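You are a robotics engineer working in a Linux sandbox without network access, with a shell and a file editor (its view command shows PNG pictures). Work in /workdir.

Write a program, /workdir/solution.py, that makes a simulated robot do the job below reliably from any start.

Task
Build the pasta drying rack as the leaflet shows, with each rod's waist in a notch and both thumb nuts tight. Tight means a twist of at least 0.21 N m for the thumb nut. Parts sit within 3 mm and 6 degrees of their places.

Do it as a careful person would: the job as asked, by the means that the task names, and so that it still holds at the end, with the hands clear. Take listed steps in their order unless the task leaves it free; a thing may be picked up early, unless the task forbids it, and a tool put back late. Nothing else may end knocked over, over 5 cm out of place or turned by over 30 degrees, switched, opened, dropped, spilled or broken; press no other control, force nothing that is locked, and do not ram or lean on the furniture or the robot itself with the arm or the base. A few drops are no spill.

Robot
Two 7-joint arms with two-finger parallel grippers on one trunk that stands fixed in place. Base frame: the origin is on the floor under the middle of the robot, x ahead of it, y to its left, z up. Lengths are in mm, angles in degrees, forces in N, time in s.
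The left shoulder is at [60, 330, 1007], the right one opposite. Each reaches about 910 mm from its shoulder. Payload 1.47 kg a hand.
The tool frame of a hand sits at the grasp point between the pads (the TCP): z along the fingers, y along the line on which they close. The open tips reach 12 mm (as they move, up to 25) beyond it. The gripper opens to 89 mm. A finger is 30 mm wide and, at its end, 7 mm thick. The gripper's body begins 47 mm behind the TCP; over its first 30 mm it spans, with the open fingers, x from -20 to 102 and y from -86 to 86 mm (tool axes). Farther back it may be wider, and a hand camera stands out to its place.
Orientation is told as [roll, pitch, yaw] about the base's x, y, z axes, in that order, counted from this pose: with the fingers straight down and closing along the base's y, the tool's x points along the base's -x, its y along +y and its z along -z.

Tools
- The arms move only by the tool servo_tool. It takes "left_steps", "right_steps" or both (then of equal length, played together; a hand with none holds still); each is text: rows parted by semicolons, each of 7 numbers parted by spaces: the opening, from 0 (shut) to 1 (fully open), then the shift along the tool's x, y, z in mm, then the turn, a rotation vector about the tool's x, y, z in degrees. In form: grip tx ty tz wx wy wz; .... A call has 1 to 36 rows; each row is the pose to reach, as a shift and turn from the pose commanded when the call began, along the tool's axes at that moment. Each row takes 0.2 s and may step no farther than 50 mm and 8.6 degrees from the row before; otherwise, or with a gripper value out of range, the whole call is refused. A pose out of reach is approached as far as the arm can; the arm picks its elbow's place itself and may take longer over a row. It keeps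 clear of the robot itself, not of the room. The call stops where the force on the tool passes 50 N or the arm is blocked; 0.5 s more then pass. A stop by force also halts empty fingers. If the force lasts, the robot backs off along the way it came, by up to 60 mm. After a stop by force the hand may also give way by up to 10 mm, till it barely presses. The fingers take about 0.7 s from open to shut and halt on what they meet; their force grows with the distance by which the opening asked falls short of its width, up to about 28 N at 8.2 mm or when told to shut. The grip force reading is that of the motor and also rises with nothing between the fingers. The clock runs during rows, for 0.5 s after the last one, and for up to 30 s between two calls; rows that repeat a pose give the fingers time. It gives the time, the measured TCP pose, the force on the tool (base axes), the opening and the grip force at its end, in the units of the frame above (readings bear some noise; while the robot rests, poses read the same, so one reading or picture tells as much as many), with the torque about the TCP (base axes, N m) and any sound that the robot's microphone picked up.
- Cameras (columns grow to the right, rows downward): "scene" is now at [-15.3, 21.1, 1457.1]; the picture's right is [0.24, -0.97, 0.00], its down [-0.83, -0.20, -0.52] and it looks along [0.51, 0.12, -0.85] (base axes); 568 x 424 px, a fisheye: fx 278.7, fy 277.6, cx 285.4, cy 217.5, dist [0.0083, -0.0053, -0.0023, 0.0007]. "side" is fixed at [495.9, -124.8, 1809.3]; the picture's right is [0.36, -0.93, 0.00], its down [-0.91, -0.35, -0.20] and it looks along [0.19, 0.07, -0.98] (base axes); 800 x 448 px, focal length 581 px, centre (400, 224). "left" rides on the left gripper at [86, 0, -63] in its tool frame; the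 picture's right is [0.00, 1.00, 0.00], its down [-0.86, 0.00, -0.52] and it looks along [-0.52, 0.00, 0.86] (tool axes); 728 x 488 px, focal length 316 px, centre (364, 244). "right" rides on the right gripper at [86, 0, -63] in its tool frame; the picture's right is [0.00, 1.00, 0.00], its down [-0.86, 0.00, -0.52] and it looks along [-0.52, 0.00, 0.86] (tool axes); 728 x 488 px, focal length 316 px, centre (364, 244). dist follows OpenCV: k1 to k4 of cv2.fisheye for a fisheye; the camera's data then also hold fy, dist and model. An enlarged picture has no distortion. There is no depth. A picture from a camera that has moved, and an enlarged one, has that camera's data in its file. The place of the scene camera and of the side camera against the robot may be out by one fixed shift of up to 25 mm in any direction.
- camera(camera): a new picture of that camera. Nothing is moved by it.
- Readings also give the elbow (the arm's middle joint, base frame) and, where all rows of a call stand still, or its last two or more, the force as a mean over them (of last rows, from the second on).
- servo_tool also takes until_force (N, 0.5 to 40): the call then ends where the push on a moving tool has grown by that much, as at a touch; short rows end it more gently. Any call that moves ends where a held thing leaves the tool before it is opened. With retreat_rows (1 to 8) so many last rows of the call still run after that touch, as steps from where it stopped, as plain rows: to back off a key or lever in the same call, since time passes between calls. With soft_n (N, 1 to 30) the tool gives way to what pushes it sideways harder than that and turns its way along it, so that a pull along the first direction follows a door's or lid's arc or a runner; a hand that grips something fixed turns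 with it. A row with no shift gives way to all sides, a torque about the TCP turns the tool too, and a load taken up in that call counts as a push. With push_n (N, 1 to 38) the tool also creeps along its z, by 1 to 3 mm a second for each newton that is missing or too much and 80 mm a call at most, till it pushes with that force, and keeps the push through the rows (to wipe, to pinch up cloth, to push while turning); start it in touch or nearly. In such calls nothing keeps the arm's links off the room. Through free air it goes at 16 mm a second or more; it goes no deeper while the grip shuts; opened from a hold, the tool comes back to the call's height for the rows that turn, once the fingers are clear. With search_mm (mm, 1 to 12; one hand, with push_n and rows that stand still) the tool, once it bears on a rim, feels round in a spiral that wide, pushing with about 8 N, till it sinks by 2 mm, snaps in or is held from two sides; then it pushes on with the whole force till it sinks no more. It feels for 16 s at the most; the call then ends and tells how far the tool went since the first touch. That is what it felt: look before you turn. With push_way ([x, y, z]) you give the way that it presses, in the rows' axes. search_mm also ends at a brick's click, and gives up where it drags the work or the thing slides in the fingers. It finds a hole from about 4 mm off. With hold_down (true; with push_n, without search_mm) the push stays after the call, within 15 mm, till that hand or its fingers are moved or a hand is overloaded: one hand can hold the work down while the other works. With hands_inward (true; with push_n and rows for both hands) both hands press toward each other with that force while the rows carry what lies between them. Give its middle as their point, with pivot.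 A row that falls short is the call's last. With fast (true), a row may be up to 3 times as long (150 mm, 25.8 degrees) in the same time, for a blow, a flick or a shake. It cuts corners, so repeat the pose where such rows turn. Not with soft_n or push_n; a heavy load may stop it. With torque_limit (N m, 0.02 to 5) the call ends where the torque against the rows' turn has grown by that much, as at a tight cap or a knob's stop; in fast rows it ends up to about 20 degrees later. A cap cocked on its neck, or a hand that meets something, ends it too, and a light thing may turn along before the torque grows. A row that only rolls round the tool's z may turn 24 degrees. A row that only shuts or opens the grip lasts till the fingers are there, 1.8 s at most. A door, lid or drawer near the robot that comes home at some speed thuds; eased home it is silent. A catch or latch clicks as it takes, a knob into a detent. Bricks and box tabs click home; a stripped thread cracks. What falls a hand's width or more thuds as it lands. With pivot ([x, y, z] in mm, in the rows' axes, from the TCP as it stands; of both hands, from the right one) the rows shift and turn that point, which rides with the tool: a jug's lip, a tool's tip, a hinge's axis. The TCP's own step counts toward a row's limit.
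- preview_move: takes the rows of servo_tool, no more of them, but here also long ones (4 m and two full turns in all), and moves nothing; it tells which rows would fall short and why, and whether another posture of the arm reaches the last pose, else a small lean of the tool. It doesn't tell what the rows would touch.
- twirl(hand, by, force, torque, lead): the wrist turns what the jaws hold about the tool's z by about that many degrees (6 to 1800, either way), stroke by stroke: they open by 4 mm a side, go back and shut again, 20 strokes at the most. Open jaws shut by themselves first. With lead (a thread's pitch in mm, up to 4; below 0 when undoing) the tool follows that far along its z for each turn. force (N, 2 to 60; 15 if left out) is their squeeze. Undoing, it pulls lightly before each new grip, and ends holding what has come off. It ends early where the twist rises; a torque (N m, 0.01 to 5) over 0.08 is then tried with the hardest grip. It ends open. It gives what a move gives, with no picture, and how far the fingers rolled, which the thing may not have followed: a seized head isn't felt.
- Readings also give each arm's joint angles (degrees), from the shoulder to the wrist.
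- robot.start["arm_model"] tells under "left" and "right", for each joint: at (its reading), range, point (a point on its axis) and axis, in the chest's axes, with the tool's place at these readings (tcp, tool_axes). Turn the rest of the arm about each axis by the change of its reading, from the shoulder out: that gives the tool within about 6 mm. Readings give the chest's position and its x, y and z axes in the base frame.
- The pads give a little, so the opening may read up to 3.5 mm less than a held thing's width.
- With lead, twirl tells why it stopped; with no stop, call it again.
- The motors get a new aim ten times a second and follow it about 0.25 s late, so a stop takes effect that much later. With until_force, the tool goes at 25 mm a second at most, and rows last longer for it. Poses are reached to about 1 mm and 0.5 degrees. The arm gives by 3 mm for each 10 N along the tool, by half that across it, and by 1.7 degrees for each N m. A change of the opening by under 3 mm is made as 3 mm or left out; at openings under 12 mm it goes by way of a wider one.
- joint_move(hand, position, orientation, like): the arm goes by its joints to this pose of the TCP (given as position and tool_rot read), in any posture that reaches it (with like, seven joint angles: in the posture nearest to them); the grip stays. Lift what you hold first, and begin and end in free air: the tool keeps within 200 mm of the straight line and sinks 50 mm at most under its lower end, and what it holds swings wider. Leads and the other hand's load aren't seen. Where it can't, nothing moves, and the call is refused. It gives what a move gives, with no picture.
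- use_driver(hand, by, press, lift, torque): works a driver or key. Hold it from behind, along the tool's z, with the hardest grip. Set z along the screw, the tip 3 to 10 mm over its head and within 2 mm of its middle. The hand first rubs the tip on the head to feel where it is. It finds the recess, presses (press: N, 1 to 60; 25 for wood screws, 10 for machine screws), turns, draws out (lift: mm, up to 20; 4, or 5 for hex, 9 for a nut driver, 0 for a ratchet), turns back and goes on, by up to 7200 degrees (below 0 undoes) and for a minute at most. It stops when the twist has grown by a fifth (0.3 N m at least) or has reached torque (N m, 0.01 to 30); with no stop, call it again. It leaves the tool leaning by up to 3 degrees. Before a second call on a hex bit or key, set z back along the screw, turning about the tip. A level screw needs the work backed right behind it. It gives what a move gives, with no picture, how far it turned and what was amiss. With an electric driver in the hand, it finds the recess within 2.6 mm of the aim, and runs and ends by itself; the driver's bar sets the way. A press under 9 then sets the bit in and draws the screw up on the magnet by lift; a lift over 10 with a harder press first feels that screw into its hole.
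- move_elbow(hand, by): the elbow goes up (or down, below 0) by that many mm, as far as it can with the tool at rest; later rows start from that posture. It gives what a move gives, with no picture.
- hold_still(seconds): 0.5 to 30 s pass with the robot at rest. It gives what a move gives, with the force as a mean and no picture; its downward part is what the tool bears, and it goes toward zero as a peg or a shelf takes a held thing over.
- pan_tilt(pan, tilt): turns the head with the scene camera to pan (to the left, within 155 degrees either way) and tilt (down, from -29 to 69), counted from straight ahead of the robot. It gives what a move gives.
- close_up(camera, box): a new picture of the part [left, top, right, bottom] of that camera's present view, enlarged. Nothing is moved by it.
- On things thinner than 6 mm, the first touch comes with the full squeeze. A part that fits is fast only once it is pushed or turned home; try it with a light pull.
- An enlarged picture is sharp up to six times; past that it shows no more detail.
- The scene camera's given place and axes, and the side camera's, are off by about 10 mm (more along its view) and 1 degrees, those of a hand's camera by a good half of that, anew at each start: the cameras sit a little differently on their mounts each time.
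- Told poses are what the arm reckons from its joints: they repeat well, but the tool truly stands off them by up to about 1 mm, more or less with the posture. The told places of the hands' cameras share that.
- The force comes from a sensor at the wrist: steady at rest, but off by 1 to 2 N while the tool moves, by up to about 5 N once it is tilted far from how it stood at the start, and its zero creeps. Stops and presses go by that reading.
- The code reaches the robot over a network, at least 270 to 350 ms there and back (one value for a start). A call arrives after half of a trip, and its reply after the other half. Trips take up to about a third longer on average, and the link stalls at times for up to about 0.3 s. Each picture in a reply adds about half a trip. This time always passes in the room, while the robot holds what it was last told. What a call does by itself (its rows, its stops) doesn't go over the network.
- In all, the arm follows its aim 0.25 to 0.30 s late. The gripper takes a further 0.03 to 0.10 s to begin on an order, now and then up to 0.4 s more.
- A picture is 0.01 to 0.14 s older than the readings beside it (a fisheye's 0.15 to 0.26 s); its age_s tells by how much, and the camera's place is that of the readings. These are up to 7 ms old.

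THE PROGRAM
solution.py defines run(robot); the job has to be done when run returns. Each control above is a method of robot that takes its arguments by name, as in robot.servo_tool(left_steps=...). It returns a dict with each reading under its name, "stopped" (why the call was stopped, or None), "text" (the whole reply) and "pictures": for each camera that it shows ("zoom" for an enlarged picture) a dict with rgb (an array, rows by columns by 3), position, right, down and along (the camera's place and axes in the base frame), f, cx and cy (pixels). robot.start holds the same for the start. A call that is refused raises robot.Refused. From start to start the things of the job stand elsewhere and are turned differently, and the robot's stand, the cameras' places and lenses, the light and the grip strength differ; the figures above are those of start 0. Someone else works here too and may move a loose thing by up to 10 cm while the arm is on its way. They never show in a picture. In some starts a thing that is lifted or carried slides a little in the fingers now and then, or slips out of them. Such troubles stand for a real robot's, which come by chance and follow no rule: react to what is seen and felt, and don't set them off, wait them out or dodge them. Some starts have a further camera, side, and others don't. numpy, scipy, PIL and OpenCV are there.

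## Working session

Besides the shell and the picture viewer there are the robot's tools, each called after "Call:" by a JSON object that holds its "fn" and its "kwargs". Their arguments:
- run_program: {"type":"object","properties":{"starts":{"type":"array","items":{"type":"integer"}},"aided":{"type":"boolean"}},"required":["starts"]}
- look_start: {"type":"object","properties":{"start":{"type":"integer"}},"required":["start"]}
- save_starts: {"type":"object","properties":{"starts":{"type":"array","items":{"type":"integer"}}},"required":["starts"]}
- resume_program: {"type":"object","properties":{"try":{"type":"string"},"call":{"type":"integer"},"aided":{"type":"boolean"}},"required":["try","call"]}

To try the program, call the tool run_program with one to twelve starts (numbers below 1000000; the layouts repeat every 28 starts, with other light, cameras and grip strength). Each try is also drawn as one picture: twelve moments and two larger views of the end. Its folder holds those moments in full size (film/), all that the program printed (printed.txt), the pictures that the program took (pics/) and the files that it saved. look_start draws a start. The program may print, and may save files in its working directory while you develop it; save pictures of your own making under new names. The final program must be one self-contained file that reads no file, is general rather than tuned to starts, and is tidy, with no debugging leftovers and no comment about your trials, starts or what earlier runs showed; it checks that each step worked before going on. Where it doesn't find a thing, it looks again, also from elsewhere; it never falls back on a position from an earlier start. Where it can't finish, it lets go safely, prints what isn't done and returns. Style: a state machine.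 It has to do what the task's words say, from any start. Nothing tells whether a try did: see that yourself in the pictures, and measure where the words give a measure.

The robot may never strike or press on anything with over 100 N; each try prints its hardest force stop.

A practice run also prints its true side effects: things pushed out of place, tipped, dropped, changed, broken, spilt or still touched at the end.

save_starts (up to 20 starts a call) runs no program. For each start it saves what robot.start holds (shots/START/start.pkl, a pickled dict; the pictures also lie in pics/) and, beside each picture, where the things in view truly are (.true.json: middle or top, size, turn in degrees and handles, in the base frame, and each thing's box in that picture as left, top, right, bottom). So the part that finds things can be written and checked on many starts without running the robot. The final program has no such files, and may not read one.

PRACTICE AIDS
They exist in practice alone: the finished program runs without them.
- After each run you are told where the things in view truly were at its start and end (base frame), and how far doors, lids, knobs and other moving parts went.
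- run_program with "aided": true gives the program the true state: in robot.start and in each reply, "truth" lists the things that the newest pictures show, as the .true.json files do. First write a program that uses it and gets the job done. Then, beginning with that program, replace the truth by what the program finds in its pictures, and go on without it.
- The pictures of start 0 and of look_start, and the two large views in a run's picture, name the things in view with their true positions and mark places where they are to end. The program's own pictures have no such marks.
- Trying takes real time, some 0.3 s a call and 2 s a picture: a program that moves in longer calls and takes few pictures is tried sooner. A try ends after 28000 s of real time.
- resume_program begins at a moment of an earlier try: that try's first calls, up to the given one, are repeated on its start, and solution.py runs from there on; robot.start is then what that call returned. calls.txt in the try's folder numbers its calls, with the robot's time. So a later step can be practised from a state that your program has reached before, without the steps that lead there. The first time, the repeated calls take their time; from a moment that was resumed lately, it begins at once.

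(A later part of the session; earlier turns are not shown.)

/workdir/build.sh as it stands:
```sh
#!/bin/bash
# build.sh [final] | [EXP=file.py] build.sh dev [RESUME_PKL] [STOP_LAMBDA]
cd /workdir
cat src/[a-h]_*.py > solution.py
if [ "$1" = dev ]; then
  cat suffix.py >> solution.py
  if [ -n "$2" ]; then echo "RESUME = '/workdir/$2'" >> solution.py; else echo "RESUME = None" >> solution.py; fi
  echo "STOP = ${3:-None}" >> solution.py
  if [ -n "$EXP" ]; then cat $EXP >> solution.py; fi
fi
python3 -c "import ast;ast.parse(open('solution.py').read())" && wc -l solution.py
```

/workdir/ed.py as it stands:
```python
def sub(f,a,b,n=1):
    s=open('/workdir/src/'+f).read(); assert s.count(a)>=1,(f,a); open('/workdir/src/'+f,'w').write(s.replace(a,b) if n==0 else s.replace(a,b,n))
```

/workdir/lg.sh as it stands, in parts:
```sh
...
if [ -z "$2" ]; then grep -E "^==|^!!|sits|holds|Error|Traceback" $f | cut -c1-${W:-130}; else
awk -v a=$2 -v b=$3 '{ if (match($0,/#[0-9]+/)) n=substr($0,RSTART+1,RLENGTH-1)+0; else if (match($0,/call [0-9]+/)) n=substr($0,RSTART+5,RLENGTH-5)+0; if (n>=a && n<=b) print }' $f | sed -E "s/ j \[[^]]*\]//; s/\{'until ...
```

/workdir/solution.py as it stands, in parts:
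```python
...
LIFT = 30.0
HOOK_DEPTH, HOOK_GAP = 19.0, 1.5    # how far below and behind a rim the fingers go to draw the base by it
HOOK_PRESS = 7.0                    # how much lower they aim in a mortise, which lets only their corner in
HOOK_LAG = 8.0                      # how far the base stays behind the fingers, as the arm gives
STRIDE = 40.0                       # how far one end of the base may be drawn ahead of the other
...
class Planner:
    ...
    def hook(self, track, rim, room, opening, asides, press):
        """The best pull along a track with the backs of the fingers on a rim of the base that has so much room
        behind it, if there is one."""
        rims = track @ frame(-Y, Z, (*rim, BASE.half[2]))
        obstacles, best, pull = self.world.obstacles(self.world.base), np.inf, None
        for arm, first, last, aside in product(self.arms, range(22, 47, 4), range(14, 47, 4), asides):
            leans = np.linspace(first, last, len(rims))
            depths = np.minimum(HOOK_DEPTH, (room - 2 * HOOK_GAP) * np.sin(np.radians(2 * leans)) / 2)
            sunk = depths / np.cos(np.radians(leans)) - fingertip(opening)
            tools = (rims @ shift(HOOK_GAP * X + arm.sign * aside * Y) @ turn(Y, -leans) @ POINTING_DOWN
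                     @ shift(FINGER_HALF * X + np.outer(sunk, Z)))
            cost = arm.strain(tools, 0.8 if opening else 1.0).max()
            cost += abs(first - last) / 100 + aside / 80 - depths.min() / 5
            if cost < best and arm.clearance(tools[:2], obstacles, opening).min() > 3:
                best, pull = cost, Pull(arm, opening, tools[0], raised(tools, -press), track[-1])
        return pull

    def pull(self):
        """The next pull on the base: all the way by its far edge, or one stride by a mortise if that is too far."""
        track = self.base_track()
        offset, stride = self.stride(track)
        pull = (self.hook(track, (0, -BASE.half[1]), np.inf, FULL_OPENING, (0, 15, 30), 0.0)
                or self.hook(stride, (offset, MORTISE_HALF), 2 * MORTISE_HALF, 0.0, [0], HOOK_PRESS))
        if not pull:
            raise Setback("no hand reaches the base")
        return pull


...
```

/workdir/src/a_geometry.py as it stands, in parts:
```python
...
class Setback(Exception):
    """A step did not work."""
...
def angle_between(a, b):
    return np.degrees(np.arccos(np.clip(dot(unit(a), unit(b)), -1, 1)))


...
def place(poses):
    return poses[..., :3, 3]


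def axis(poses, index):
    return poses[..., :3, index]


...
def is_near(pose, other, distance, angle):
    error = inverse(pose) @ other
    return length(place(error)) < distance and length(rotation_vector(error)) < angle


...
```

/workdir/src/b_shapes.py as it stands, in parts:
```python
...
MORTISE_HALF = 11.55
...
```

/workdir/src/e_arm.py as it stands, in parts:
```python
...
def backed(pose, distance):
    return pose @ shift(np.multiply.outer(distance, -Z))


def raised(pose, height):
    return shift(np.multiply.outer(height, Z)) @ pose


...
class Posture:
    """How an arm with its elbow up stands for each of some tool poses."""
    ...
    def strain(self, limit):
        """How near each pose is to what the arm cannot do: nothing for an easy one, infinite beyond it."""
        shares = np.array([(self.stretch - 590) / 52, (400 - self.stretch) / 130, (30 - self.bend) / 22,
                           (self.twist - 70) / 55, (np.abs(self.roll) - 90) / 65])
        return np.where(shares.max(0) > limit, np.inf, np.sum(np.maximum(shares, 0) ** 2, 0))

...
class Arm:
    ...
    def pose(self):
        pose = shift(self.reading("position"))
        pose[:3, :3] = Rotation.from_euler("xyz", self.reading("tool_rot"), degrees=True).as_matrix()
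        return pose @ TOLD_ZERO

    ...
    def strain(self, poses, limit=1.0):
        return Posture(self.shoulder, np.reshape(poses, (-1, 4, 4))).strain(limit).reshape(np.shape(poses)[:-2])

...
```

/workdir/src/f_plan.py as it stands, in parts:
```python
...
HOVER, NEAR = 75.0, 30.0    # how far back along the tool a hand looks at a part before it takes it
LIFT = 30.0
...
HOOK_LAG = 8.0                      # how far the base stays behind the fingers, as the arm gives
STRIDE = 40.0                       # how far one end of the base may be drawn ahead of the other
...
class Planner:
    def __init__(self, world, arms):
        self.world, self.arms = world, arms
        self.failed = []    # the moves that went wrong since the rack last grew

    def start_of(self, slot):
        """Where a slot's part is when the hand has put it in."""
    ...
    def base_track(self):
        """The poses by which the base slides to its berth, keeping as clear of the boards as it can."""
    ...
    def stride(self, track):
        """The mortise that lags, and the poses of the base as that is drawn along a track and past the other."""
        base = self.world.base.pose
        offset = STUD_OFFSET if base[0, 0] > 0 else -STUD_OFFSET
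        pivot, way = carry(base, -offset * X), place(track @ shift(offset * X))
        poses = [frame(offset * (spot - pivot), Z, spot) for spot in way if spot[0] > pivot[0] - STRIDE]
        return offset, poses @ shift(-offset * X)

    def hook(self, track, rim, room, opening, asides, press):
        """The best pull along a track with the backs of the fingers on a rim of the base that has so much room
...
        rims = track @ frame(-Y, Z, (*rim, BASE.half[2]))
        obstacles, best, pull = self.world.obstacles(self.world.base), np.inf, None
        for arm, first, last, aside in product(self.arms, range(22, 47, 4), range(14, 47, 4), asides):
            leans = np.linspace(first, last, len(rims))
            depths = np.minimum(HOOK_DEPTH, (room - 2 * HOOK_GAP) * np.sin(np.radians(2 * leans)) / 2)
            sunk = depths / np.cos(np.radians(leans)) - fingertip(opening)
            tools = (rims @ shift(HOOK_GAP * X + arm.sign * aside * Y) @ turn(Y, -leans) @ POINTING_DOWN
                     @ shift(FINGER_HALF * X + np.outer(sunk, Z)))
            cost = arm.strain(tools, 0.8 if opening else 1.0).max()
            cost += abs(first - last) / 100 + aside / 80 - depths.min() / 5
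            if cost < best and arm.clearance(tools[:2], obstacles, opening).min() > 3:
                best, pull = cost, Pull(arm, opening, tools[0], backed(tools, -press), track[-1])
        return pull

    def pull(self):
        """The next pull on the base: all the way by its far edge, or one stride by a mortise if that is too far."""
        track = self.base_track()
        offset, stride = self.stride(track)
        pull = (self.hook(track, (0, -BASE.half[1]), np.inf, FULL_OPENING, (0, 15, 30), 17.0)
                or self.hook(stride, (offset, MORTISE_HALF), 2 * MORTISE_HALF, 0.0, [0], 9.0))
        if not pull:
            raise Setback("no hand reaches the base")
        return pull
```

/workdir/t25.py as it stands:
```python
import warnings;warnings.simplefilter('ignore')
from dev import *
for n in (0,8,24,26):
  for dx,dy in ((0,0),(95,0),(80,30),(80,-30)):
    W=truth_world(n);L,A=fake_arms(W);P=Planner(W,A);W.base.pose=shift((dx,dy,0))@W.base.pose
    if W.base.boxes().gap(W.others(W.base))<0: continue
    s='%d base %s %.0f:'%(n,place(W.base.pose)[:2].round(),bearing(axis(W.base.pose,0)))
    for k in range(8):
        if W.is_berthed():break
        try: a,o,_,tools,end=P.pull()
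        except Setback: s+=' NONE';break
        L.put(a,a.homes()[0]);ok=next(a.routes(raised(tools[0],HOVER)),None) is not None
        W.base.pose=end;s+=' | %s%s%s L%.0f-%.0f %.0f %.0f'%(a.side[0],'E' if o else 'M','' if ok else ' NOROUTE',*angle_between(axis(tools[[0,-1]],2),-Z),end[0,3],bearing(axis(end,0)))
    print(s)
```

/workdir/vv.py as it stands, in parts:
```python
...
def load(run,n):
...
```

```bash
cd /workdir && grep -E "AIM|later" runs/026_start54/log.txt; python3 vv.py 026_start54 $(grep -o "#[0-9]* picture" runs/026_start54/log.txt | tr -dc '0-9\n' | tail -7 | sed -n '1p;3p;5p;7p')
```

```text
   AIM [ 824.9 -243.3  766.7] off [ 3.9 -0.2  6.3] [5.3, 1.4, 4.2] [-0.17, -0.07, -0.16]
   later [ 3.6 -0.2  6.3] [5.5, 0.8, 4.2] [([739.0, -243.0, 754.0], -91.0, 0)]
   AIM [ 802.1 -243.3  766.4] off [ 6.9 -0.4 13.1] [8.7, 0.7, 9.8] [-0.12, -0.07, -0.04]
   later [ 6.8 -0.3 13.1] [8.5, 0.7, 9.3] [([723.0, -243.0, 754.0], -91.0, 0)]
   AIM [ 779.2 -243.3  766.1] off [ 9.8 -0.9 16.5] [10.9, 0.4, 11.1] [-0.03, -0.22, -0.14]
   later [ 9.1 -0.4 15.8] [10.3, 0.4, 11.0] [([702.0, -243.0, 754.0], -91.0, 0)]
   AIM [ 756.4 -243.3  765.8] off [ 9.6 -0.7 14.1] [10.6, 0.2, 10.9] [-0.15, -0.1, -0.02]
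   later [ 9.1 -0.6 13.6] [9.7, 0.2, 10.2] [([679.0, -242.0, 754.0], -91.0, 0)]
   AIM [ 733.5 -243.3  765.4] off [ 9.5 -0.8 13.2] [10.6, 0.4, 9.9] [-0.06, -0.07, -0.11]
   later [ 9.4 -0.8 13.1] [10.7, 0.4, 10.1] [([656.0, -242.0, 754.0], -91.0, 0)]
   AIM [ 710.7 -243.3  765. ] off [ 8.4 -0.5 11.7] [8.6, 0.0, 8.6] [-0.02, 0.02, -0.01]
   later [ 8.1 -0.  10.8] [9.4, 0.3, 8.3] [([630.0, -242.0, 754.0], -91.0, 0)]
   AIM [ 687.8 -243.3  764.6] off [ 7.9 -0.  10. ] [9.2, -0.3, 6.4] [-0.16, -0.16, 0.07]
   later [ 7.2 -0.   9.4] [8.8, 0.6, 6.9] [([606.0, -241.0, 754.0], -91.0, 0)]
```

View /workdir/v/o.png

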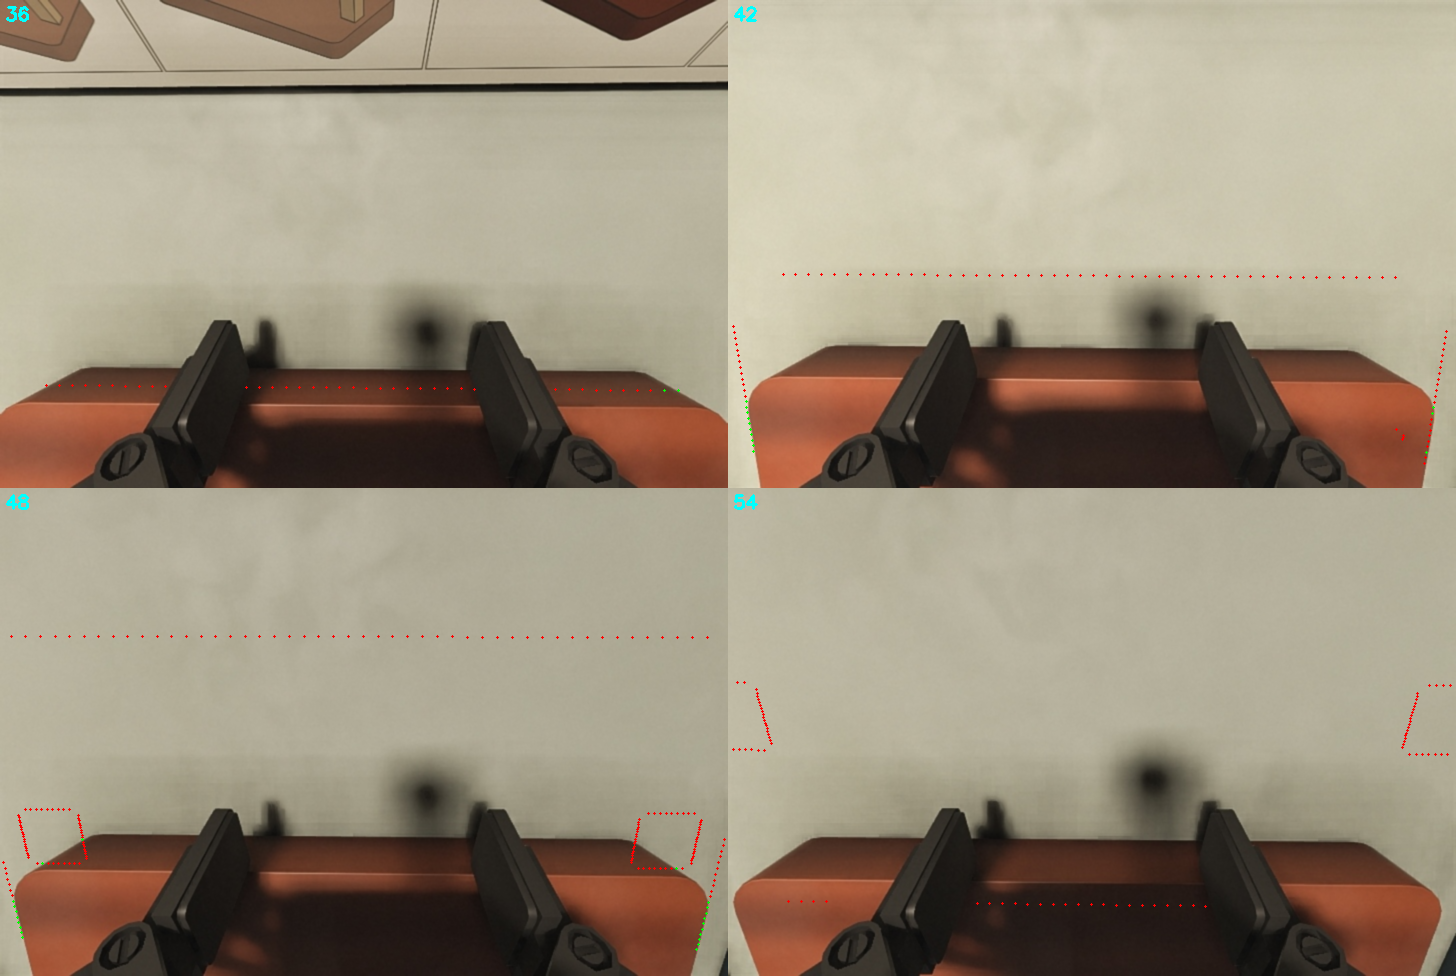

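```bash
cd /workdir && python3 - <<'E'
from ed import sub
sub('f_plan.py', '''HOOK_DEPTH, HOOK_GAP = 19.0, 1.5    # how far below and behind a rim the fingers go to draw the base by it
HOOK_PRESS = 7.0                    # how much lower they aim in a mortise, which lets only their corner in
''', '''HOOK_DEPTH, HOOK_GAP = 10.0, 1.5    # how far below and behind a rim the fingers go to draw the base by it
''')
sub('f_plan.py', '''raised(tools, -press), track[-1])''', '''backed(tools, -press), track[-1])''')
sub('f_plan.py', '''FULL_OPENING, (0, 15, 30), 0.0)''', '''FULL_OPENING, (0, 15, 30), 17.0)''')
sub('f_plan.py', '''0.0, [0], HOOK_PRESS))''', '''0.0, [0], 9.0))''')
sub('f_plan.py', '''        behind it, if there is one."""''', '''        behind it, if there is one. The load makes the fingers ride up, so they aim deeper by press as they pull."""''')
E
sed -i 's/for n in range(0,28,2)/for n in (0,8,24,26)/' t25.py; python3 t25.py | cut -c1-150
cat > x6.py <<'E'
_hook = Planner.hook
def _far(self, track, rim, room, *a):
    if room == np.inf and self.world.base.pose[0, 3] > 690: return None
    return _hook(self, track, rim, room, *a)
Planner.hook = _far
E
EXP=x6.py ./build.sh dev "" "lambda job,name: job.setbacks>=3 or (job.world.base and job.world.is_berthed() and name=='choose')"
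```

```text
0 base [762. -49.] 89: | rE L46-46 594 89
0 base [857. -49.] 89: | lM L42-42 837 99 | rM L34-34 805 83 | lM L34-34 772 99 | rM L26-26 737 83 | rE L38-38 594 89
0 base [842. -19.] 89: | lM L38-38 824 98 | rM L30-30 787 81 | lM L30-30 753 97 | rE L42-34 594 94
0 base [842. -79.] 89: | lM L42-42 823 98 | rM L30-30 791 82 | lM L34-34 758 98 | rE L38-30 594 92
8 base [ 734. -250.] 94: | rE L26-14 594 91
8 base [ 829. -250.] 94: | rM L26-26 805 82 | rM L26-26 771 99 | rE L34-18 594 93
8 base [ 814. -220.] 94: | rM L22-22 791 83 | rM L26-26 760 98 | rE L30-18 594 92
8 base [ 814. -280.] 94: | rM L22-22 791 83 | rM L22-22 758 98 | rE L26-18 594 89
24 base [778. -52.] 86: | rE L46-42 594 89
24 base [873. -52.] 86: | lM L46-46 852 96 | rM L34-34 825 83 | lM L38-38 794 98 | rM L26-26 762 82 | rE L46-42 594 88
24 base [858. -22.] 86: | lM L38-38 831 99 | rM L34-34 796 83 | lM L30-30 764 98 | rE L46-30 594 92
26 base [ 745. -243.] 89: | rE L26-14 594 89
26 base [ 840. -243.] 89: | rM L34-30 821 98 | rM L26-22 785 80 | rE L42-18 594 89
26 base [ 825. -213.] 89: | rM L34-30 808 97 | rM L22-22 774 81 | rE L34-18 594 90
26 base [ 825. -273.] 89: | rM L30-26 808 97 | rM L22-22 774 81 | rE L34-18 594 90
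2214 solution.py
```

Call:
{"fn": "run_program", "kwargs": {"starts": [36,54], "aided": true}}

```text
start 36: the program ran to its end; ended at 179 s after 99 calls; force stops 0; side effects: none; picture: runs/027_start36/film.png
truly, at the start (base frame, mm): pasta rack base middle [734.0, -250.0, 754.0], turned -86.0 degrees; square post middle [728.0, -565.0, 771.0], turned -92.0 degrees; square post middle [726.0, -615.0, 771.0], turned -92.0 degrees; notched beam middle [730.0, -453.0, 770.0], turned -2.0 degrees; clamp rail middle [728.0, -511.0, 766.0], turned -2.0 degrees; drying rod middle [673.0, 197.0, 768.0], turned -84.0 degrees; drying rod middle [677.0, 166.0, 768.0], turned -84.0 degrees; drying rod middle [680.0, 135.0, 768.0], turned -84.0 degrees; drying rod middle [684.0, 104.0, 768.0], turned -84.0 degrees; drying rod middle [687.0, 73.0, 768.0], turned -84.0 degrees; drying rod middle [691.0, 43.0, 768.0], turned -84.0 degrees; drying rod middle [694.0, 12.0, 768.0], turned -84.0 degrees; drying rod middle [697.0, -19.0, 768.0], turned -84.0 degrees; thumb nut middle [750.0, -701.0, 750.0], turned 122.0 degrees; thumb nut middle [591.0, -693.0, 750.0], turned -109.0 degrees
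truly, at the end (base frame, mm): pasta rack base middle [601.0, -214.0, 754.0], turned -91.0 degrees; square post middle [728.0, -565.0, 771.0], turned -92.0 degrees; square post middle [726.0, -615.0, 771.0], turned -92.0 degrees; notched beam middle [730.0, -453.0, 770.0], turned -2.0 degrees; clamp rail middle [728.0, -511.0, 766.0], turned -2.0 degrees; drying rod middle [673.0, 197.0, 768.0], turned -84.0 degrees; drying rod middle [677.0, 166.0, 768.0], turned -84.0 degrees; drying rod middle [680.0, 135.0, 768.0], turned -84.0 degrees; drying rod middle [684.0, 104.0, 768.0], turned -84.0 degrees; drying rod middle [687.0, 73.0, 768.0], turned -84.0 degrees; drying rod middle [691.0, 43.0, 768.0], turned -84.0 degrees; drying rod middle [694.0, 12.0, 768.0], turned -84.0 degrees; drying rod middle [697.0, -19.0, 768.0], turned -84.0 degrees; thumb nut middle [750.0, -701.0, 750.0], turned 122.0 degrees; thumb nut middle [591.0, -693.0, 750.0], turned -109.0 degrees; rack frame board middle [726.0, -557.0, 750.0], turned -92.0 degrees
Setback in draw_base: the fingers met something on their way to the base.
calls 99 real 227

start 54: the program ran to its end; ended at 182 s after 99 calls; force stops 0; side effects: none; picture: runs/027_start54/film.png
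truly, at the start (base frame, mm): pasta rack base middle [745.0, -243.0, 754.0], turned -91.0 degrees; square post middle [727.0, -572.0, 771.0], turned -93.0 degrees; square post middle [724.0, -622.0, 771.0], turned -93.0 degrees; notched beam middle [730.0, -460.0, 770.0], turned -3.0 degrees; clamp rail middle [727.0, -518.0, 766.0], turned -3.0 degrees; drying rod middle [687.0, 196.0, 768.0], turned -88.0 degrees; drying rod middle [688.0, 165.0, 768.0], turned -88.0 degrees; drying rod middle [689.0, 134.0, 768.0], turned -88.0 degrees; drying rod middle [690.0, 103.0, 768.0], turned -88.0 degrees; drying rod middle [691.0, 72.0, 768.0], turned -88.0 degrees; drying rod middle [692.0, 41.0, 768.0], turned -88.0 degrees; drying rod middle [693.0, 10.0, 768.0], turned -88.0 degrees; drying rod middle [694.0, -21.0, 768.0], turned -88.0 degrees; thumb nut middle [790.0, -735.0, 748.0], turned 124.0 degrees; thumb nut middle [570.0, -700.0, 748.0], turned 161.0 degrees
truly, at the end (base frame, mm): pasta rack base middle [730.0, -240.0, 754.0], turned -85.0 degrees; square post middle [727.0, -572.0, 771.0], turned -93.0 degrees; square post middle [724.0, -622.0, 771.0], turned -93.0 degrees; notched beam middle [730.0, -460.0, 770.0], turned -3.0 degrees; clamp rail middle [727.0, -518.0, 766.0], turned -3.0 degrees; drying rod middle [687.0, 196.0, 768.0], turned -88.0 degrees; drying rod middle [688.0, 165.0, 768.0], turned -88.0 degrees; drying rod middle [689.0, 134.0, 768.0], turned -88.0 degrees; drying rod middle [690.0, 103.0, 768.0], turned -88.0 degrees; drying rod middle [691.0, 72.0, 768.0], turned -88.0 degrees; drying rod middle [692.0, 41.0, 768.0], turned -88.0 degrees; drying rod middle [693.0, 10.0, 768.0], turned -88.0 degrees; drying rod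 middle [694.0, -21.0, 768.0], turned -88.0 degrees; thumb nut middle [790.0, -735.0, 748.0], turned 124.0 degrees; thumb nut middle [570.0, -700.0, 748.0], turned 161.0 degrees; rack frame board middle [725.0, -564.0, 750.0], turned -93.0 degrees
Setback in draw_base: the right arm finds no way.
Setback in draw_base: the right arm finds no way.
Setback in draw_base: the right arm finds no way.
calls 99 real 230
```

```bash
cd /workdir && for s in 36 54; do echo "--- $s"; awk '/== draw_base/{p=1} /== (choose|recover)/{p=0} p' runs/027_start$s/log.txt | grep -A1 -E "until_force|rack|SETB" | grep -vE "^--|n[23] " | sed -E "s/ j \[[^]]*\]//; s/\{'until_force': ([0-9.]+)\}/uf\1/; s/ +/ /g; s/, /,/g" | cut -c1-110 | head -24; done
```

```text
--- 36
 rack [('base',[-0.3,-0.1,-0.0])] like [0.97] base [ 733.6 -250. 754.8] 94.52 tips []
 #34 servo r n8 uf8 [737.5,-367.7,787.2] [0.1,41.9,-175.5] F [-0.1,-0.2,-0.3] w 0.0 t70 
 #35 servo r n9 [696.5,-367.8,786.0] [-0.3,38.6,172.2] F [5.2,0.0,4.1] w 0.0 t72 
 rack [('base',[0.8,-1.1,-0.6])] like [0.97] base [ 709. -251.9 754.3] 85.85 tips []
== draw_base call 46 real 106 
 rack [('base',[-1.4,-2.0,-0.0])] like [1.01] base [ 707.6 -254. 754.3] 85.97 tips []
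 #56 servo l n8 uf8 [710.4,-136.9,795.7] [0.6,46.5,176.4] F [-0.6,-0.4,1.1] w 0.0 t105 stopped in row 8 (left 
!! SETBACK the fingers met something on their way to the base
== draw_base call 82 real 186 
 rack [('base',[-0.0,-1.2,-0.0])] like [0.74] base [ 640.8 -217.3 756.1] 86.69 tips []
 #88 servo r n8 uf8 [731.9,-222.2,777.7] [0.0,21.9,176.8] F [-0.2,-0.2,0.4] w 88.8 t162 
 #89 servo r n22 [696.4,-217.5,767.3] [-0.5,18.6,179.0] F [8.3,-0.6,6.0] w 88.8 t167 
 rack [('base',[7.3,2.1,-1.6])] like [0.95] base [ 601.3 -214. 754.5] 89.32 tips []
--- 54
 rack [('base',[-1.0,-0.3,-0.2])] like [0.99] base [ 744.2 -242.6 754.3] 89.27 tips []
 #33 servo l n8 uf8 [739.4,-124.7,786.2] [-0.1,45.9,179.1] F [0.1,0.0,0.3] w 0.0 t65 
 #34 servo l n7 [713.6,-122.4,785.6] [0.2,46.9,-171.0] F [5.9,-0.3,4.0] w 0.0 t68 
 rack [('base',[3.5,0.2,-0.4])] like [0.98] base [ 729.6 -240.8 754. ] 94.28 tips []
== draw_base call 44 real 100 
!! SETBACK the right arm finds no way
== draw_base call 71 real 159 
!! SETBACK the right arm finds no way
== draw_base call 96 real 214 
!! SETBACK the right arm finds no way
```

```bash
cd /workdir && sed -E "s/ +/ /g; s/, /,/g" runs/027_start54/log.txt | awk '/== draw_base call 44/{p=1} /== recover/{if(p) exit} p' | cut -c1-260; cat > t35.py <<'E'
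from vv import *
v,W,a,d=load('027_start54',44)
st=pickle.load(open('runs/027_start54/s0044.pkl','rb'))['state'];W.base.pose=st['base'][1]
A=[a,a.other] if a.side=='right' else [a.other,a];P=Planner(W,A)
tr=P.base_track();o,s=P.stride(tr);p=P.hook(s,(o,MORTISE_HALF),2*MORTISE_HALF,0.,[0],9.)
for h in (0,30,75):
    q=Posture(p.arm.shoulder,raised(p.start,h)[None]);print(p.arm.side,place(p.start).round(),angle_between(axis(p.start,2),-Z).round(),q.stretch.round(),q.bend.round(),q.twist.round(),q.roll.round(),p.arm.strain(raised(p.start,h)))
E
python3 t35.py
```

```text
== draw_base call 44 real 100 
 #46 servo l n21 [418.0,540.2,1059.4] [0.2,15.1,-159.9] F [0.1,-0.2,0.3] w 0.0 j [ 17 -33 -39 129 -22 63 8] t85 
 #47 joint r n1 [420.3,-540.1,1059.8] [-0.1,15.1,160.0] F [-0.4,0.8,0.9] w 88.8 j [-26 -24 -5 129 1 60 -11] t87 
!! SETBACK the right arm finds no way
right [ 733. -359.  787.] 42.0 [563.] [11.] [28.] [-29.] 0.7774394509454259
right [ 733. -359.  787.] 42.0 [566.] [14.] [24.] [-25.] 0.5213541762009989
right [ 733. -359.  787.] 42.0 [453.] [9.] [141.] [-149.] inf
```

```bash
cd /workdir && python3 - <<'E'
from ed import sub
sub('f_plan.py', '''            cost = arm.strain(tools, 0.8 if opening else 1.0).max()
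            cost += abs(first - last) / 100 + aside / 80 - depths.min() / 5
''', '''            above = raised(tools[[0, 0, -1]], np.array([NEAR, HOVER, 2 * LIFT]))
            cost = max(arm.strain(tools, 0.8 if opening else 1.0).max(), arm.strain(above).max())
            cost += abs(first - last) / 100 + aside / 80 - depths.min() / 5
            cost += sum(is_near(tools[0], tried.start, 12, 3) for tried in self.pulls)
''')
sub('f_plan.py', '''            raise Setback("no hand reaches the base")
        return pull''', '''            raise Setback("no hand reaches the base")
        self.pulls.append(pull)
        return pull''')
sub('f_plan.py', '''since the rack last grew
''', '''since the rack last grew
        self.pulls = []     # the pulls on the base so far
''')
E
sed -i 's/for n in (0,8,24,26)/for n in (0,4,8,16,24,26)/' t25.py; python3 t25.py | cut -c1-150;  ./build.sh dev "" "lambda job,name: job.setbacks>=5"
```

```text
0 base [762. -49.] 89: | rE L46-46 594 89
0 base [857. -49.] 89: | lM L42-42 837 99 | rM L34-34 805 83 | lM L34-34 772 99 | rM L26-26 737 83 | rE L38-38 594 89
0 base [842. -19.] 89: | lM L38-38 824 98 | rM L30-30 787 81 | lM L30-30 753 97 | rE L42-34 594 94
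0 base [842. -79.] 89: | lM L42-42 823 98 | rM L30-30 791 82 | lM L34-34 758 98 | rE L38-30 594 92
4 base [ 768. -174.] 86: | rE L34-22 594 89
4 base [ 863. -174.] 86: | rM L46-42 835 99 | rM L30-26 796 80 | rE L46-18 594 89
4 base [ 848. -144.] 86: | rM L46-42 822 99 | rM L26-26 786 81 | rE L42-26 594 90
8 base [ 734. -250.] 94: | rE L26-14 594 91
8 base [ 829. -250.] 94: | rM L26-26 805 82 | rM L26-26 771 99 | rE L34-18 594 93
8 base [ 814. -220.] 94: | rM L22-22 791 83 | rM L26-26 760 98 | rE L30-18 594 92
8 base [ 814. -280.] 94: | rM L22-22 791 83 | rM L26-22 758 98 | rE L26-18 594 89
16 base [ 731. -156.] 77: | rE L30-14 594 89
16 base [ 826. -156.] 77: | rM L46-38 781 99 | rE L38-22 594 90
16 base [ 811. -126.] 77: | lM L42-42 769 98 | rE L34-26 594 92
16 base [ 811. -186.] 77: | rM L46-30 769 98 | rE L34-22 594 92
24 base [778. -52.] 86: | rE L46-42 594 89
24 base [873. -52.] 86: | lM L46-46 852 96 | rM L34-34 825 83 | lM L38-38 794 98 | rM L26-26 762 82 | rE L46-42 594 88
24 base [858. -22.] 86: | lM L38-38 831 99 | rM L34-34 796 83 | lM L30-30 764 98 | rE L46-30 594 92
26 base [ 745. -243.] 89: | rE L26-14 594 89
26 base [ 840. -243.] 89: | rM L34-30 821 98 | rM L26-22 785 80 | rE L42-18 594 89
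26 base [ 825. -213.] 89: | rM L34-30 808 97 | rM L22-22 774 81 | rE L34-18 594 90
26 base [ 825. -273.] 89: | rM L30-26 808 97 | rM L22-22 774 81 | rE L34-18 594 90
2213 solution.py
```

Call:
{"fn": "run_program", "kwargs": {"starts": [64,82,32,39,44,46], "aided": true}}

```text
start 64: the program ran to its end; ended at 1363 s after 671 calls; force stops 0; side effects: none; picture: runs/028_start64/film.png
truly, at the start (base frame, mm): pasta rack base middle [734.0, -250.0, 754.0], turned -86.0 degrees; square post middle [728.0, -565.0, 771.0], turned -92.0 degrees; square post middle [726.0, -615.0, 771.0], turned -92.0 degrees; notched beam middle [730.0, -453.0, 770.0], turned -2.0 degrees; clamp rail middle [728.0, -511.0, 766.0], turned -2.0 degrees; drying rod middle [673.0, 197.0, 768.0], turned -84.0 degrees; drying rod middle [677.0, 166.0, 768.0], turned -84.0 degrees; drying rod middle [680.0, 135.0, 768.0], turned -84.0 degrees; drying rod middle [684.0, 104.0, 768.0], turned -84.0 degrees; drying rod middle [687.0, 73.0, 768.0], turned -84.0 degrees; drying rod middle [691.0, 43.0, 768.0], turned -84.0 degrees; drying rod middle [694.0, 12.0, 768.0], turned -84.0 degrees; drying rod middle [697.0, -19.0, 768.0], turned -84.0 degrees; thumb nut middle [750.0, -701.0, 750.0], turned 122.0 degrees; thumb nut middle [591.0, -693.0, 750.0], turned -109.0 degrees
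truly, at the end (base frame, mm): pasta rack base middle [600.0, -255.0, 754.0], turned -88.0 degrees; square post middle [604.0, -373.0, 868.0], turned 0.0 degrees; square post middle [597.0, -138.0, 868.0], turned 0.0 degrees; notched beam middle [600.0, -255.0, 961.0], turned -88.0 degrees; clamp rail middle [600.0, -255.0, 977.0], turned 92.0 degrees; drying rod middle [603.0, -349.0, 966.0], turned -89.0 degrees; drying rod middle [603.0, -322.0, 966.0], turned -90.0 degrees; drying rod middle [602.0, -295.0, 966.0], turned -90.0 degrees; drying rod middle [601.0, -268.0, 966.0], turned -90.0 degrees; drying rod middle [600.0, -241.0, 966.0], turned -90.0 degrees; drying rod middle [599.0, -214.0, 966.0], turned -90.0 degrees; drying rod middle [598.0, -187.0, 966.0], turned -90.0 degrees; drying rod middle [597.0, -161.0, 966.0], turned -89.0 degrees; thumb nut middle [604.0, -373.0, 991.0], turned 125.0 degrees; thumb nut middle [597.0, -138.0, 991.0], turned -144.0 degrees; rack frame board middle [726.0, -557.0, 750.0], turned -92.0 degrees
The rack is built and both thumb nuts are tight.
calls 671 real 2643

start 82: the program ran to its end; ended at 1253 s after 697 calls; force stops 0; side effects: none; picture: runs/028_start82/film.png
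truly, at the start (base frame, mm): pasta rack base middle [745.0, -243.0, 754.0], turned -91.0 degrees; square post middle [727.0, -572.0, 771.0], turned -93.0 degrees; square post middle [725.0, -622.0, 771.0], turned -93.0 degrees; notched beam middle [730.0, -460.0, 770.0], turned -3.0 degrees; clamp rail middle [727.0, -518.0, 766.0], turned -3.0 degrees; drying rod middle [687.0, 196.0, 768.0], turned -88.0 degrees; drying rod middle [688.0, 165.0, 768.0], turned -88.0 degrees; drying rod middle [689.0, 134.0, 768.0], turned -88.0 degrees; drying rod middle [690.0, 103.0, 768.0], turned -88.0 degrees; drying rod middle [691.0, 72.0, 768.0], turned -88.0 degrees; drying rod middle [692.0, 41.0, 768.0], turned -88.0 degrees; drying rod middle [693.0, 10.0, 768.0], turned -88.0 degrees; drying rod middle [694.0, -21.0, 768.0], turned -88.0 degrees; thumb nut middle [790.0, -734.0, 748.0], turned 124.0 degrees; thumb nut middle [570.0, -700.0, 748.0], turned 161.0 degrees; rack frame board middle [725.0, -564.0, 750.0], turned -93.0 degrees
truly, at the end (base frame, mm): pasta rack base middle [602.0, -242.0, 754.0], turned -91.0 degrees; square post middle [600.0, -360.0, 868.0], turned -3.0 degrees; square post middle [603.0, -124.0, 868.0], turned -1.0 degrees; notched beam middle [602.0, -241.0, 961.0], turned 89.0 degrees; clamp rail middle [601.0, -242.0, 977.0], turned -91.0 degrees; drying rod middle [604.0, -147.0, 966.0], turned -91.0 degrees; drying rod middle [603.0, -174.0, 966.0], turned -91.0 degrees; drying rod middle [603.0, -201.0, 966.0], turned -90.0 degrees; drying rod middle [602.0, -228.0, 966.0], turned -91.0 degrees; drying rod middle [602.0, -255.0, 966.0], turned -91.0 degrees; drying rod middle [601.0, -282.0, 966.0], turned -91.0 degrees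; drying rod middle [601.0, -309.0, 966.0], turned -91.0 degrees; drying rod middle [600.0, -336.0, 966.0], turned -91.0 degrees; thumb nut middle [800.0, -734.0, 753.0], turned 130.0 degrees; thumb nut middle [600.0, -360.0, 991.0], turned 155.0 degrees; rack frame board middle [725.0, -564.0, 750.0], turned -93.0 degrees
Setback in set_down: the nut slipped out of the fingers.
Setback in choose: there is no part in view and in reach for the left nut.
Setback in choose: there is no part in view and in reach for the left nut.
Setback in choose: there is no part in view and in reach for the left nut.
Setback in choose: there is no part in view and in reach for the left nut.
calls 697 real 2222

start 32: the program ran to its end; ended at 1360 s after 685 calls; force stops 0; side effects: none; picture: runs/028_start32/film.png
truly, at the start (base frame, mm): pasta rack base middle [768.0, -174.0, 754.0], turned -94.0 degrees; square post middle [731.0, -482.0, 771.0], turned -88.0 degrees; square post middle [733.0, -532.0, 771.0], turned -88.0 degrees; notched beam middle [725.0, -370.0, 770.0], turned 2.0 degrees; clamp rail middle [727.0, -428.0, 766.0], turned 2.0 degrees; drying rod middle [707.0, 276.0, 768.0], turned -84.0 degrees; drying rod middle [710.0, 245.0, 768.0], turned -84.0 degrees; drying rod middle [713.0, 214.0, 768.0], turned -84.0 degrees; drying rod middle [716.0, 183.0, 768.0], turned -84.0 degrees; drying rod middle [719.0, 152.0, 768.0], turned -84.0 degrees; drying rod middle [722.0, 121.0, 768.0], turned -84.0 degrees; drying rod middle [725.0, 91.0, 768.0], turned -84.0 degrees; drying rod middle [728.0, 60.0, 768.0], turned -84.0 degrees; thumb nut middle [575.0, -250.0, 748.0], turned 145.0 degrees; thumb nut middle [627.0, -583.0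, 760.0], turned -109.0 degrees; rack rod board middle [718.0, 168.0, 754.0], turned -84.0 degrees
truly, at the end (base frame, mm): pasta rack base middle [604.0, -171.0, 754.0], turned -91.0 degrees; square post middle [602.0, -289.0, 868.0], turned -3.0 degrees; square post middle [606.0, -54.0, 868.0], turned -3.0 degrees; notched beam middle [604.0, -171.0, 961.0], turned 89.0 degrees; clamp rail middle [604.0, -172.0, 977.0], turned 89.0 degrees; drying rod middle [607.0, -77.0, 966.0], turned -90.0 degrees; drying rod middle [605.0, -104.0, 966.0], turned -93.0 degrees; drying rod middle [605.0, -131.0, 966.0], turned -92.0 degrees; drying rod middle [604.0, -158.0, 966.0], turned -92.0 degrees; drying rod middle [604.0, -185.0, 966.0], turned -91.0 degrees; drying rod middle [603.0, -212.0, 966.0], turned -91.0 degrees; drying rod middle [603.0, -239.0, 966.0], turned -91.0 degrees; drying rod middle [603.0, -266.0, 966.0], turned -92.0 degrees; thumb nut middle [601.0, -289.0, 991.0], turned 135.0 degrees; thumb nut middle [606.0, -54.0, 991.0], turned -145.0 degrees; rack frame board middle [728.0, -474.0, 750.0], turned -88.0 degrees
Setback in pick: the fingers met something on their way to the rod.
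Setback in pick: the rod slipped out of the fingers.
The rack is built and both thumb nuts are tight.
calls 685 real 2535

start 39: the program ran to its end; ended at 1362 s after 694 calls; force stops 0; side effects: none; picture: runs/028_start39/film.png
truly, at the start (base frame, mm): pasta rack base middle [740.0, -200.0, 754.0], turned -90.0 degrees; square post middle [684.0, -501.0, 771.0], turned -92.0 degrees; square post middle [682.0, -551.0, 771.0], turned -92.0 degrees; notched beam middle [684.0, -389.0, 770.0], turned -2.0 degrees; clamp rail middle [683.0, -447.0, 766.0], turned -2.0 degrees; drying rod middle [694.0, 207.0, 768.0], turned -91.0 degrees; drying rod middle [693.0, 176.0, 768.0], turned -91.0 degrees; drying rod middle [693.0, 145.0, 768.0], turned -91.0 degrees; drying rod middle [692.0, 114.0, 768.0], turned -91.0 degrees; drying rod middle [691.0, 83.0, 768.0], turned -91.0 degrees; drying rod middle [691.0, 52.0, 768.0], turned -91.0 degrees; drying rod middle [690.0, 21.0, 768.0], turned -91.0 degrees; drying rod middle [690.0, -10.0, 768.0], turned -91.0 degrees; thumb nut middle [590.0, -631.0, 750.0], turned -71.0 degrees; thumb nut middle [742.0, -695.0, 748.0], turned -59.0 degrees; rack rod board middle [692.0, 99.0, 754.0], turned -91.0 degrees
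truly, at the end (base frame, mm): pasta rack base middle [599.0, -200.0, 754.0], turned -90.0 degrees; square post middle [599.0, -318.0, 868.0], turned -2.0 degrees; square post middle [599.0, -82.0, 868.0], turned -2.0 degrees; notched beam middle [599.0, -199.0, 961.0], turned 90.0 degrees; clamp rail middle [599.0, -199.0, 977.0], turned 90.0 degrees; drying rod middle [599.0, -105.0, 966.0], turned -89.0 degrees; drying rod middle [599.0, -132.0, 966.0], turned -91.0 degrees; drying rod middle [599.0, -159.0, 966.0], turned -91.0 degrees; drying rod middle [599.0, -186.0, 966.0], turned -90.0 degrees; drying rod middle [599.0, -213.0, 966.0], turned -91.0 degrees; drying rod middle [599.0, -240.0, 966.0], turned -91.0 degrees; drying rod middle [599.0, -267.0, 966.0], turned -91.0 degrees; drying rod middle [598.0, -294.0, 966.0], turned -90.0 degrees; thumb nut middle [599.0, -82.0, 991.0], turned -87.0 degrees; thumb nut middle [599.0, -318.0, 991.0], turned -43.0 degrees; rack frame board middle [681.0, -493.0, 750.0], turned -92.0 degrees
Setback in pick: the nut is not where it was seen.
The rack is built and both thumb nuts are tight.
calls 694 real 2658

start 44: the program ran to its end; ended at 1366 s after 690 calls; force stops 0; side effects: none; picture: runs/028_start44/film.png
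truly, at the start (base frame, mm): pasta rack base middle [731.0, -156.0, 754.0], turned -103.0 degrees; square post middle [700.0, -498.0, 771.0], turned -87.0 degrees; square post middle [703.0, -548.0, 771.0], turned -87.0 degrees; notched beam middle [692.0, -386.0, 770.0], turned 3.0 degrees; clamp rail middle [695.0, -444.0, 766.0], turned 3.0 degrees; drying rod middle [723.0, 279.0, 768.0], turned -91.0 degrees; drying rod middle [723.0, 248.0, 768.0], turned -91.0 degrees; drying rod middle [722.0, 217.0, 768.0], turned -91.0 degrees; drying rod middle [722.0, 186.0, 768.0], turned -91.0 degrees; drying rod middle [722.0, 155.0, 768.0], turned -91.0 degrees; drying rod middle [721.0, 124.0, 768.0], turned -91.0 degrees; drying rod middle [721.0, 93.0, 768.0], turned -91.0 degrees; drying rod middle [720.0, 62.0, 768.0], turned -91.0 degrees; thumb nut middle [652.0, -633.0, 751.0], turned 56.0 degrees; thumb nut middle [778.0, -633.0, 748.0], turned -69.0 degrees; rack rod board middle [722.0, 170.0, 754.0], turned -91.0 degrees
truly, at the end (base frame, mm): pasta rack base middle [599.0, -140.0, 754.0], turned -92.0 degrees; square post middle [594.0, -258.0, 868.0], turned -4.0 degrees; square post middle [603.0, -22.0, 868.0], turned -4.0 degrees; notched beam middle [599.0, -140.0, 961.0], turned 88.0 degrees; clamp rail middle [599.0, -140.0, 977.0], turned 88.0 degrees; drying rod middle [602.0, -46.0, 966.0], turned -92.0 degrees; drying rod middle [600.0, -73.0, 966.0], turned -92.0 degrees; drying rod middle [600.0, -100.0, 966.0], turned -93.0 degrees; drying rod middle [599.0, -127.0, 966.0], turned -92.0 degrees; drying rod middle [598.0, -154.0, 966.0], turned -92.0 degrees; drying rod middle [597.0, -181.0, 966.0], turned -93.0 degrees; drying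 rod middle [596.0, -208.0, 966.0], turned -93.0 degrees; drying rod middle [596.0, -234.0, 966.0], turned -93.0 degrees; thumb nut middle [603.0, -22.0, 991.0], turned 79.0 degrees; thumb nut middle [594.0, -258.0, 991.0], turned -91.0 degrees; rack frame board middle [697.0, -490.0, 750.0], turned -87.0 degrees
Setback in pick: the fingers met something on their way to the rod.
The rack is built and both thumb nuts are tight.
calls 690 real 2569

start 46: the program ran to its end; ended at 1316 s after 647 calls; force stops 0; side effects: none; picture: runs/028_start46/film.png
truly, at the start (base frame, mm): pasta rack base middle [740.0, -50.0, 754.0], turned -90.0 degrees; square post middle [707.0, -358.0, 771.0], turned -90.0 degrees; square post middle [707.0, -408.0, 771.0], turned -90.0 degrees; notched beam middle [705.0, -246.0, 770.0], turned 0.0 degrees; clamp rail middle [705.0, -304.0, 766.0], turned 0.0 degrees; drying rod middle [728.0, 393.0, 768.0], turned -98.0 degrees; drying rod middle [724.0, 362.0, 768.0], turned -98.0 degrees; drying rod middle [720.0, 331.0, 768.0], turned -98.0 degrees; drying rod middle [715.0, 300.0, 768.0], turned -98.0 degrees; drying rod middle [711.0, 270.0, 768.0], turned -98.0 degrees; drying rod middle [707.0, 239.0, 768.0], turned -98.0 degrees; drying rod middle [703.0, 208.0, 768.0], turned -98.0 degrees; drying rod middle [699.0, 177.0, 768.0], turned -98.0 degrees; thumb nut middle [629.0, -494.0, 751.0], turned 132.0 degrees; thumb nut middle [565.0, -514.0, 748.0], turned -82.0 degrees; rack rod board middle [713.0, 285.0, 754.0], turned -98.0 degrees
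truly, at the end (base frame, mm): pasta rack base middle [602.0, -51.0, 754.0], turned -90.0 degrees; square post middle [602.0, -169.0, 868.0], turned -2.0 degrees; square post middle [602.0, 68.0, 868.0], turned -2.0 degrees; notched beam middle [602.0, -51.0, 961.0], turned 90.0 degrees; clamp rail middle [602.0, -51.0, 977.0], turned 90.0 degrees; drying rod middle [601.0, 43.0, 966.0], turned -89.0 degrees; drying rod middle [601.0, 16.0, 966.0], turned -89.0 degrees; drying rod middle [601.0, -11.0, 966.0], turned -90.0 degrees; drying rod middle [601.0, -38.0, 966.0], turned -89.0 degrees; drying rod middle [601.0, -65.0, 966.0], turned -89.0 degrees; drying rod middle [602.0, -92.0, 966.0], turned -89.0 degrees; drying rod middle [602.0, -119.0, 966.0], turned -89.0 degrees; drying rod middle [602.0, -145.0, 966.0], turned -90.0 degrees; thumb nut middle [602.0, 68.0, 991.0], turned -165.0 degrees; thumb nut middle [602.0, -169.0, 991.0], turned -101.0 degrees
Setback in examine: the nut does not lie where it should.
The rack is built and both thumb nuts are tight.
calls 647 real 2412
```

```bash
cd /workdir; awk '/== pick.*nut/{p=1} p' runs/028_start82/log.txt | grep -E "^==|^!!|examined|  nut|held thing" | sed -E "s/ j \[[^]]*\]//; s/ +/ /g; s/, /,/g" | cut -c1-200 | head -32; ls runs/028_start82/s*.pkl | tail -12 | tr '\n' ' '
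```

```text
== pick call 499 real 1301 right nut -> right nut g0
== insert call 514 real 1331 
== tighten call 537 real 1398 
== choose call 546 real 1816 
== pick call 546 real 1855 right nut -> [ 640. -620. 766.8] x[ 0. 0.174 -0.985] z[-0. -0.985 -0.174] g29
== set_down call 559 real 1915 
 #562 servo r n19 [774.5,-714.8,859.1] [15.4,55.7,138.1] F [-0.1,-0.3,-0.2] w 0.0 t1043 stopped in row 4 (right hand): the held thing left the tool; the commanded pose is now the measured one 
!! SETBACK the nut slipped out of the fingers
== recover call 562 real 1923 
== survey call 564 real 1928 
 nut [ 800.8 -731. 755. ] x[-0. -0. 1.] z[0.751 0.66 0. ] like 0.85
== choose call 587 real 1974 
== examine call 587 real 1974 
 examined [ 0.5 -1.5 -0.5] 1.0 [ 801.4 -732.5 754.5] x[-0. -0. 1.] z[0.765 0.645 0. ] like 0.83 tilt 90 [([800.0,-734.0,753.0],90)]
== choose call 598 real 2003 
!! SETBACK there is no part in view and in reach for the left nut
== recover call 598 real 2003 
== survey call 598 real 2003 
 nut [ 801.4 -732.1 753.9] x[-0. -0. 1.] z[0.75 0.662 0. ] like 0.85
== choose call 620 real 2047 
== examine call 620 real 2047 
 examined [-0.1 -0.4 0.8] 1.0 [ 801.4 -732.4 754.7] x[-0. -0. 1.] z[0.762 0.648 0. ] like 0.83 tilt 90 [([800.0,-734.0,753.0],90)]
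== choose call 631 real 2074 
!! SETBACK there is no part in view and in reach for the left nut
== recover call 631 real 2074 
== survey call 631 real 2074 
 nut [ 802. -732.6 752.7] x[-0. -0. 1.] z[0.759 0.651 0. ] like 0.82
== choose call 653 real 2118 
== examine call 653 real 2118 
 examined [-0.6 0.2 1.6] 1.0 [ 801.3 -732.4 754.3] x[0. 0. 1.] z[ 0.765 0.644 -0. ] like 0.84 tilt 90 [([800.0,-734.0,753.0],90)]
== choose call 664 real 2145 
!! SETBACK there is no part in view and in reach for the left nut
runs/028_start82/s0499.pkl runs/028_start82/s0546.pkl runs/028_start82/s0562.pkl runs/028_start82/s0564.pkl runs/028_start82/s0587.pkl runs/028_start82/s0598.pkl runs/028_start82/s0620.pkl runs/028_start82/s0631.pkl runs/028_start82/s0653.pkl runs/028_start82/s0664.pkl runs/028_start82/s0686.pkl runs/028_start82/s0697.pkl 
```

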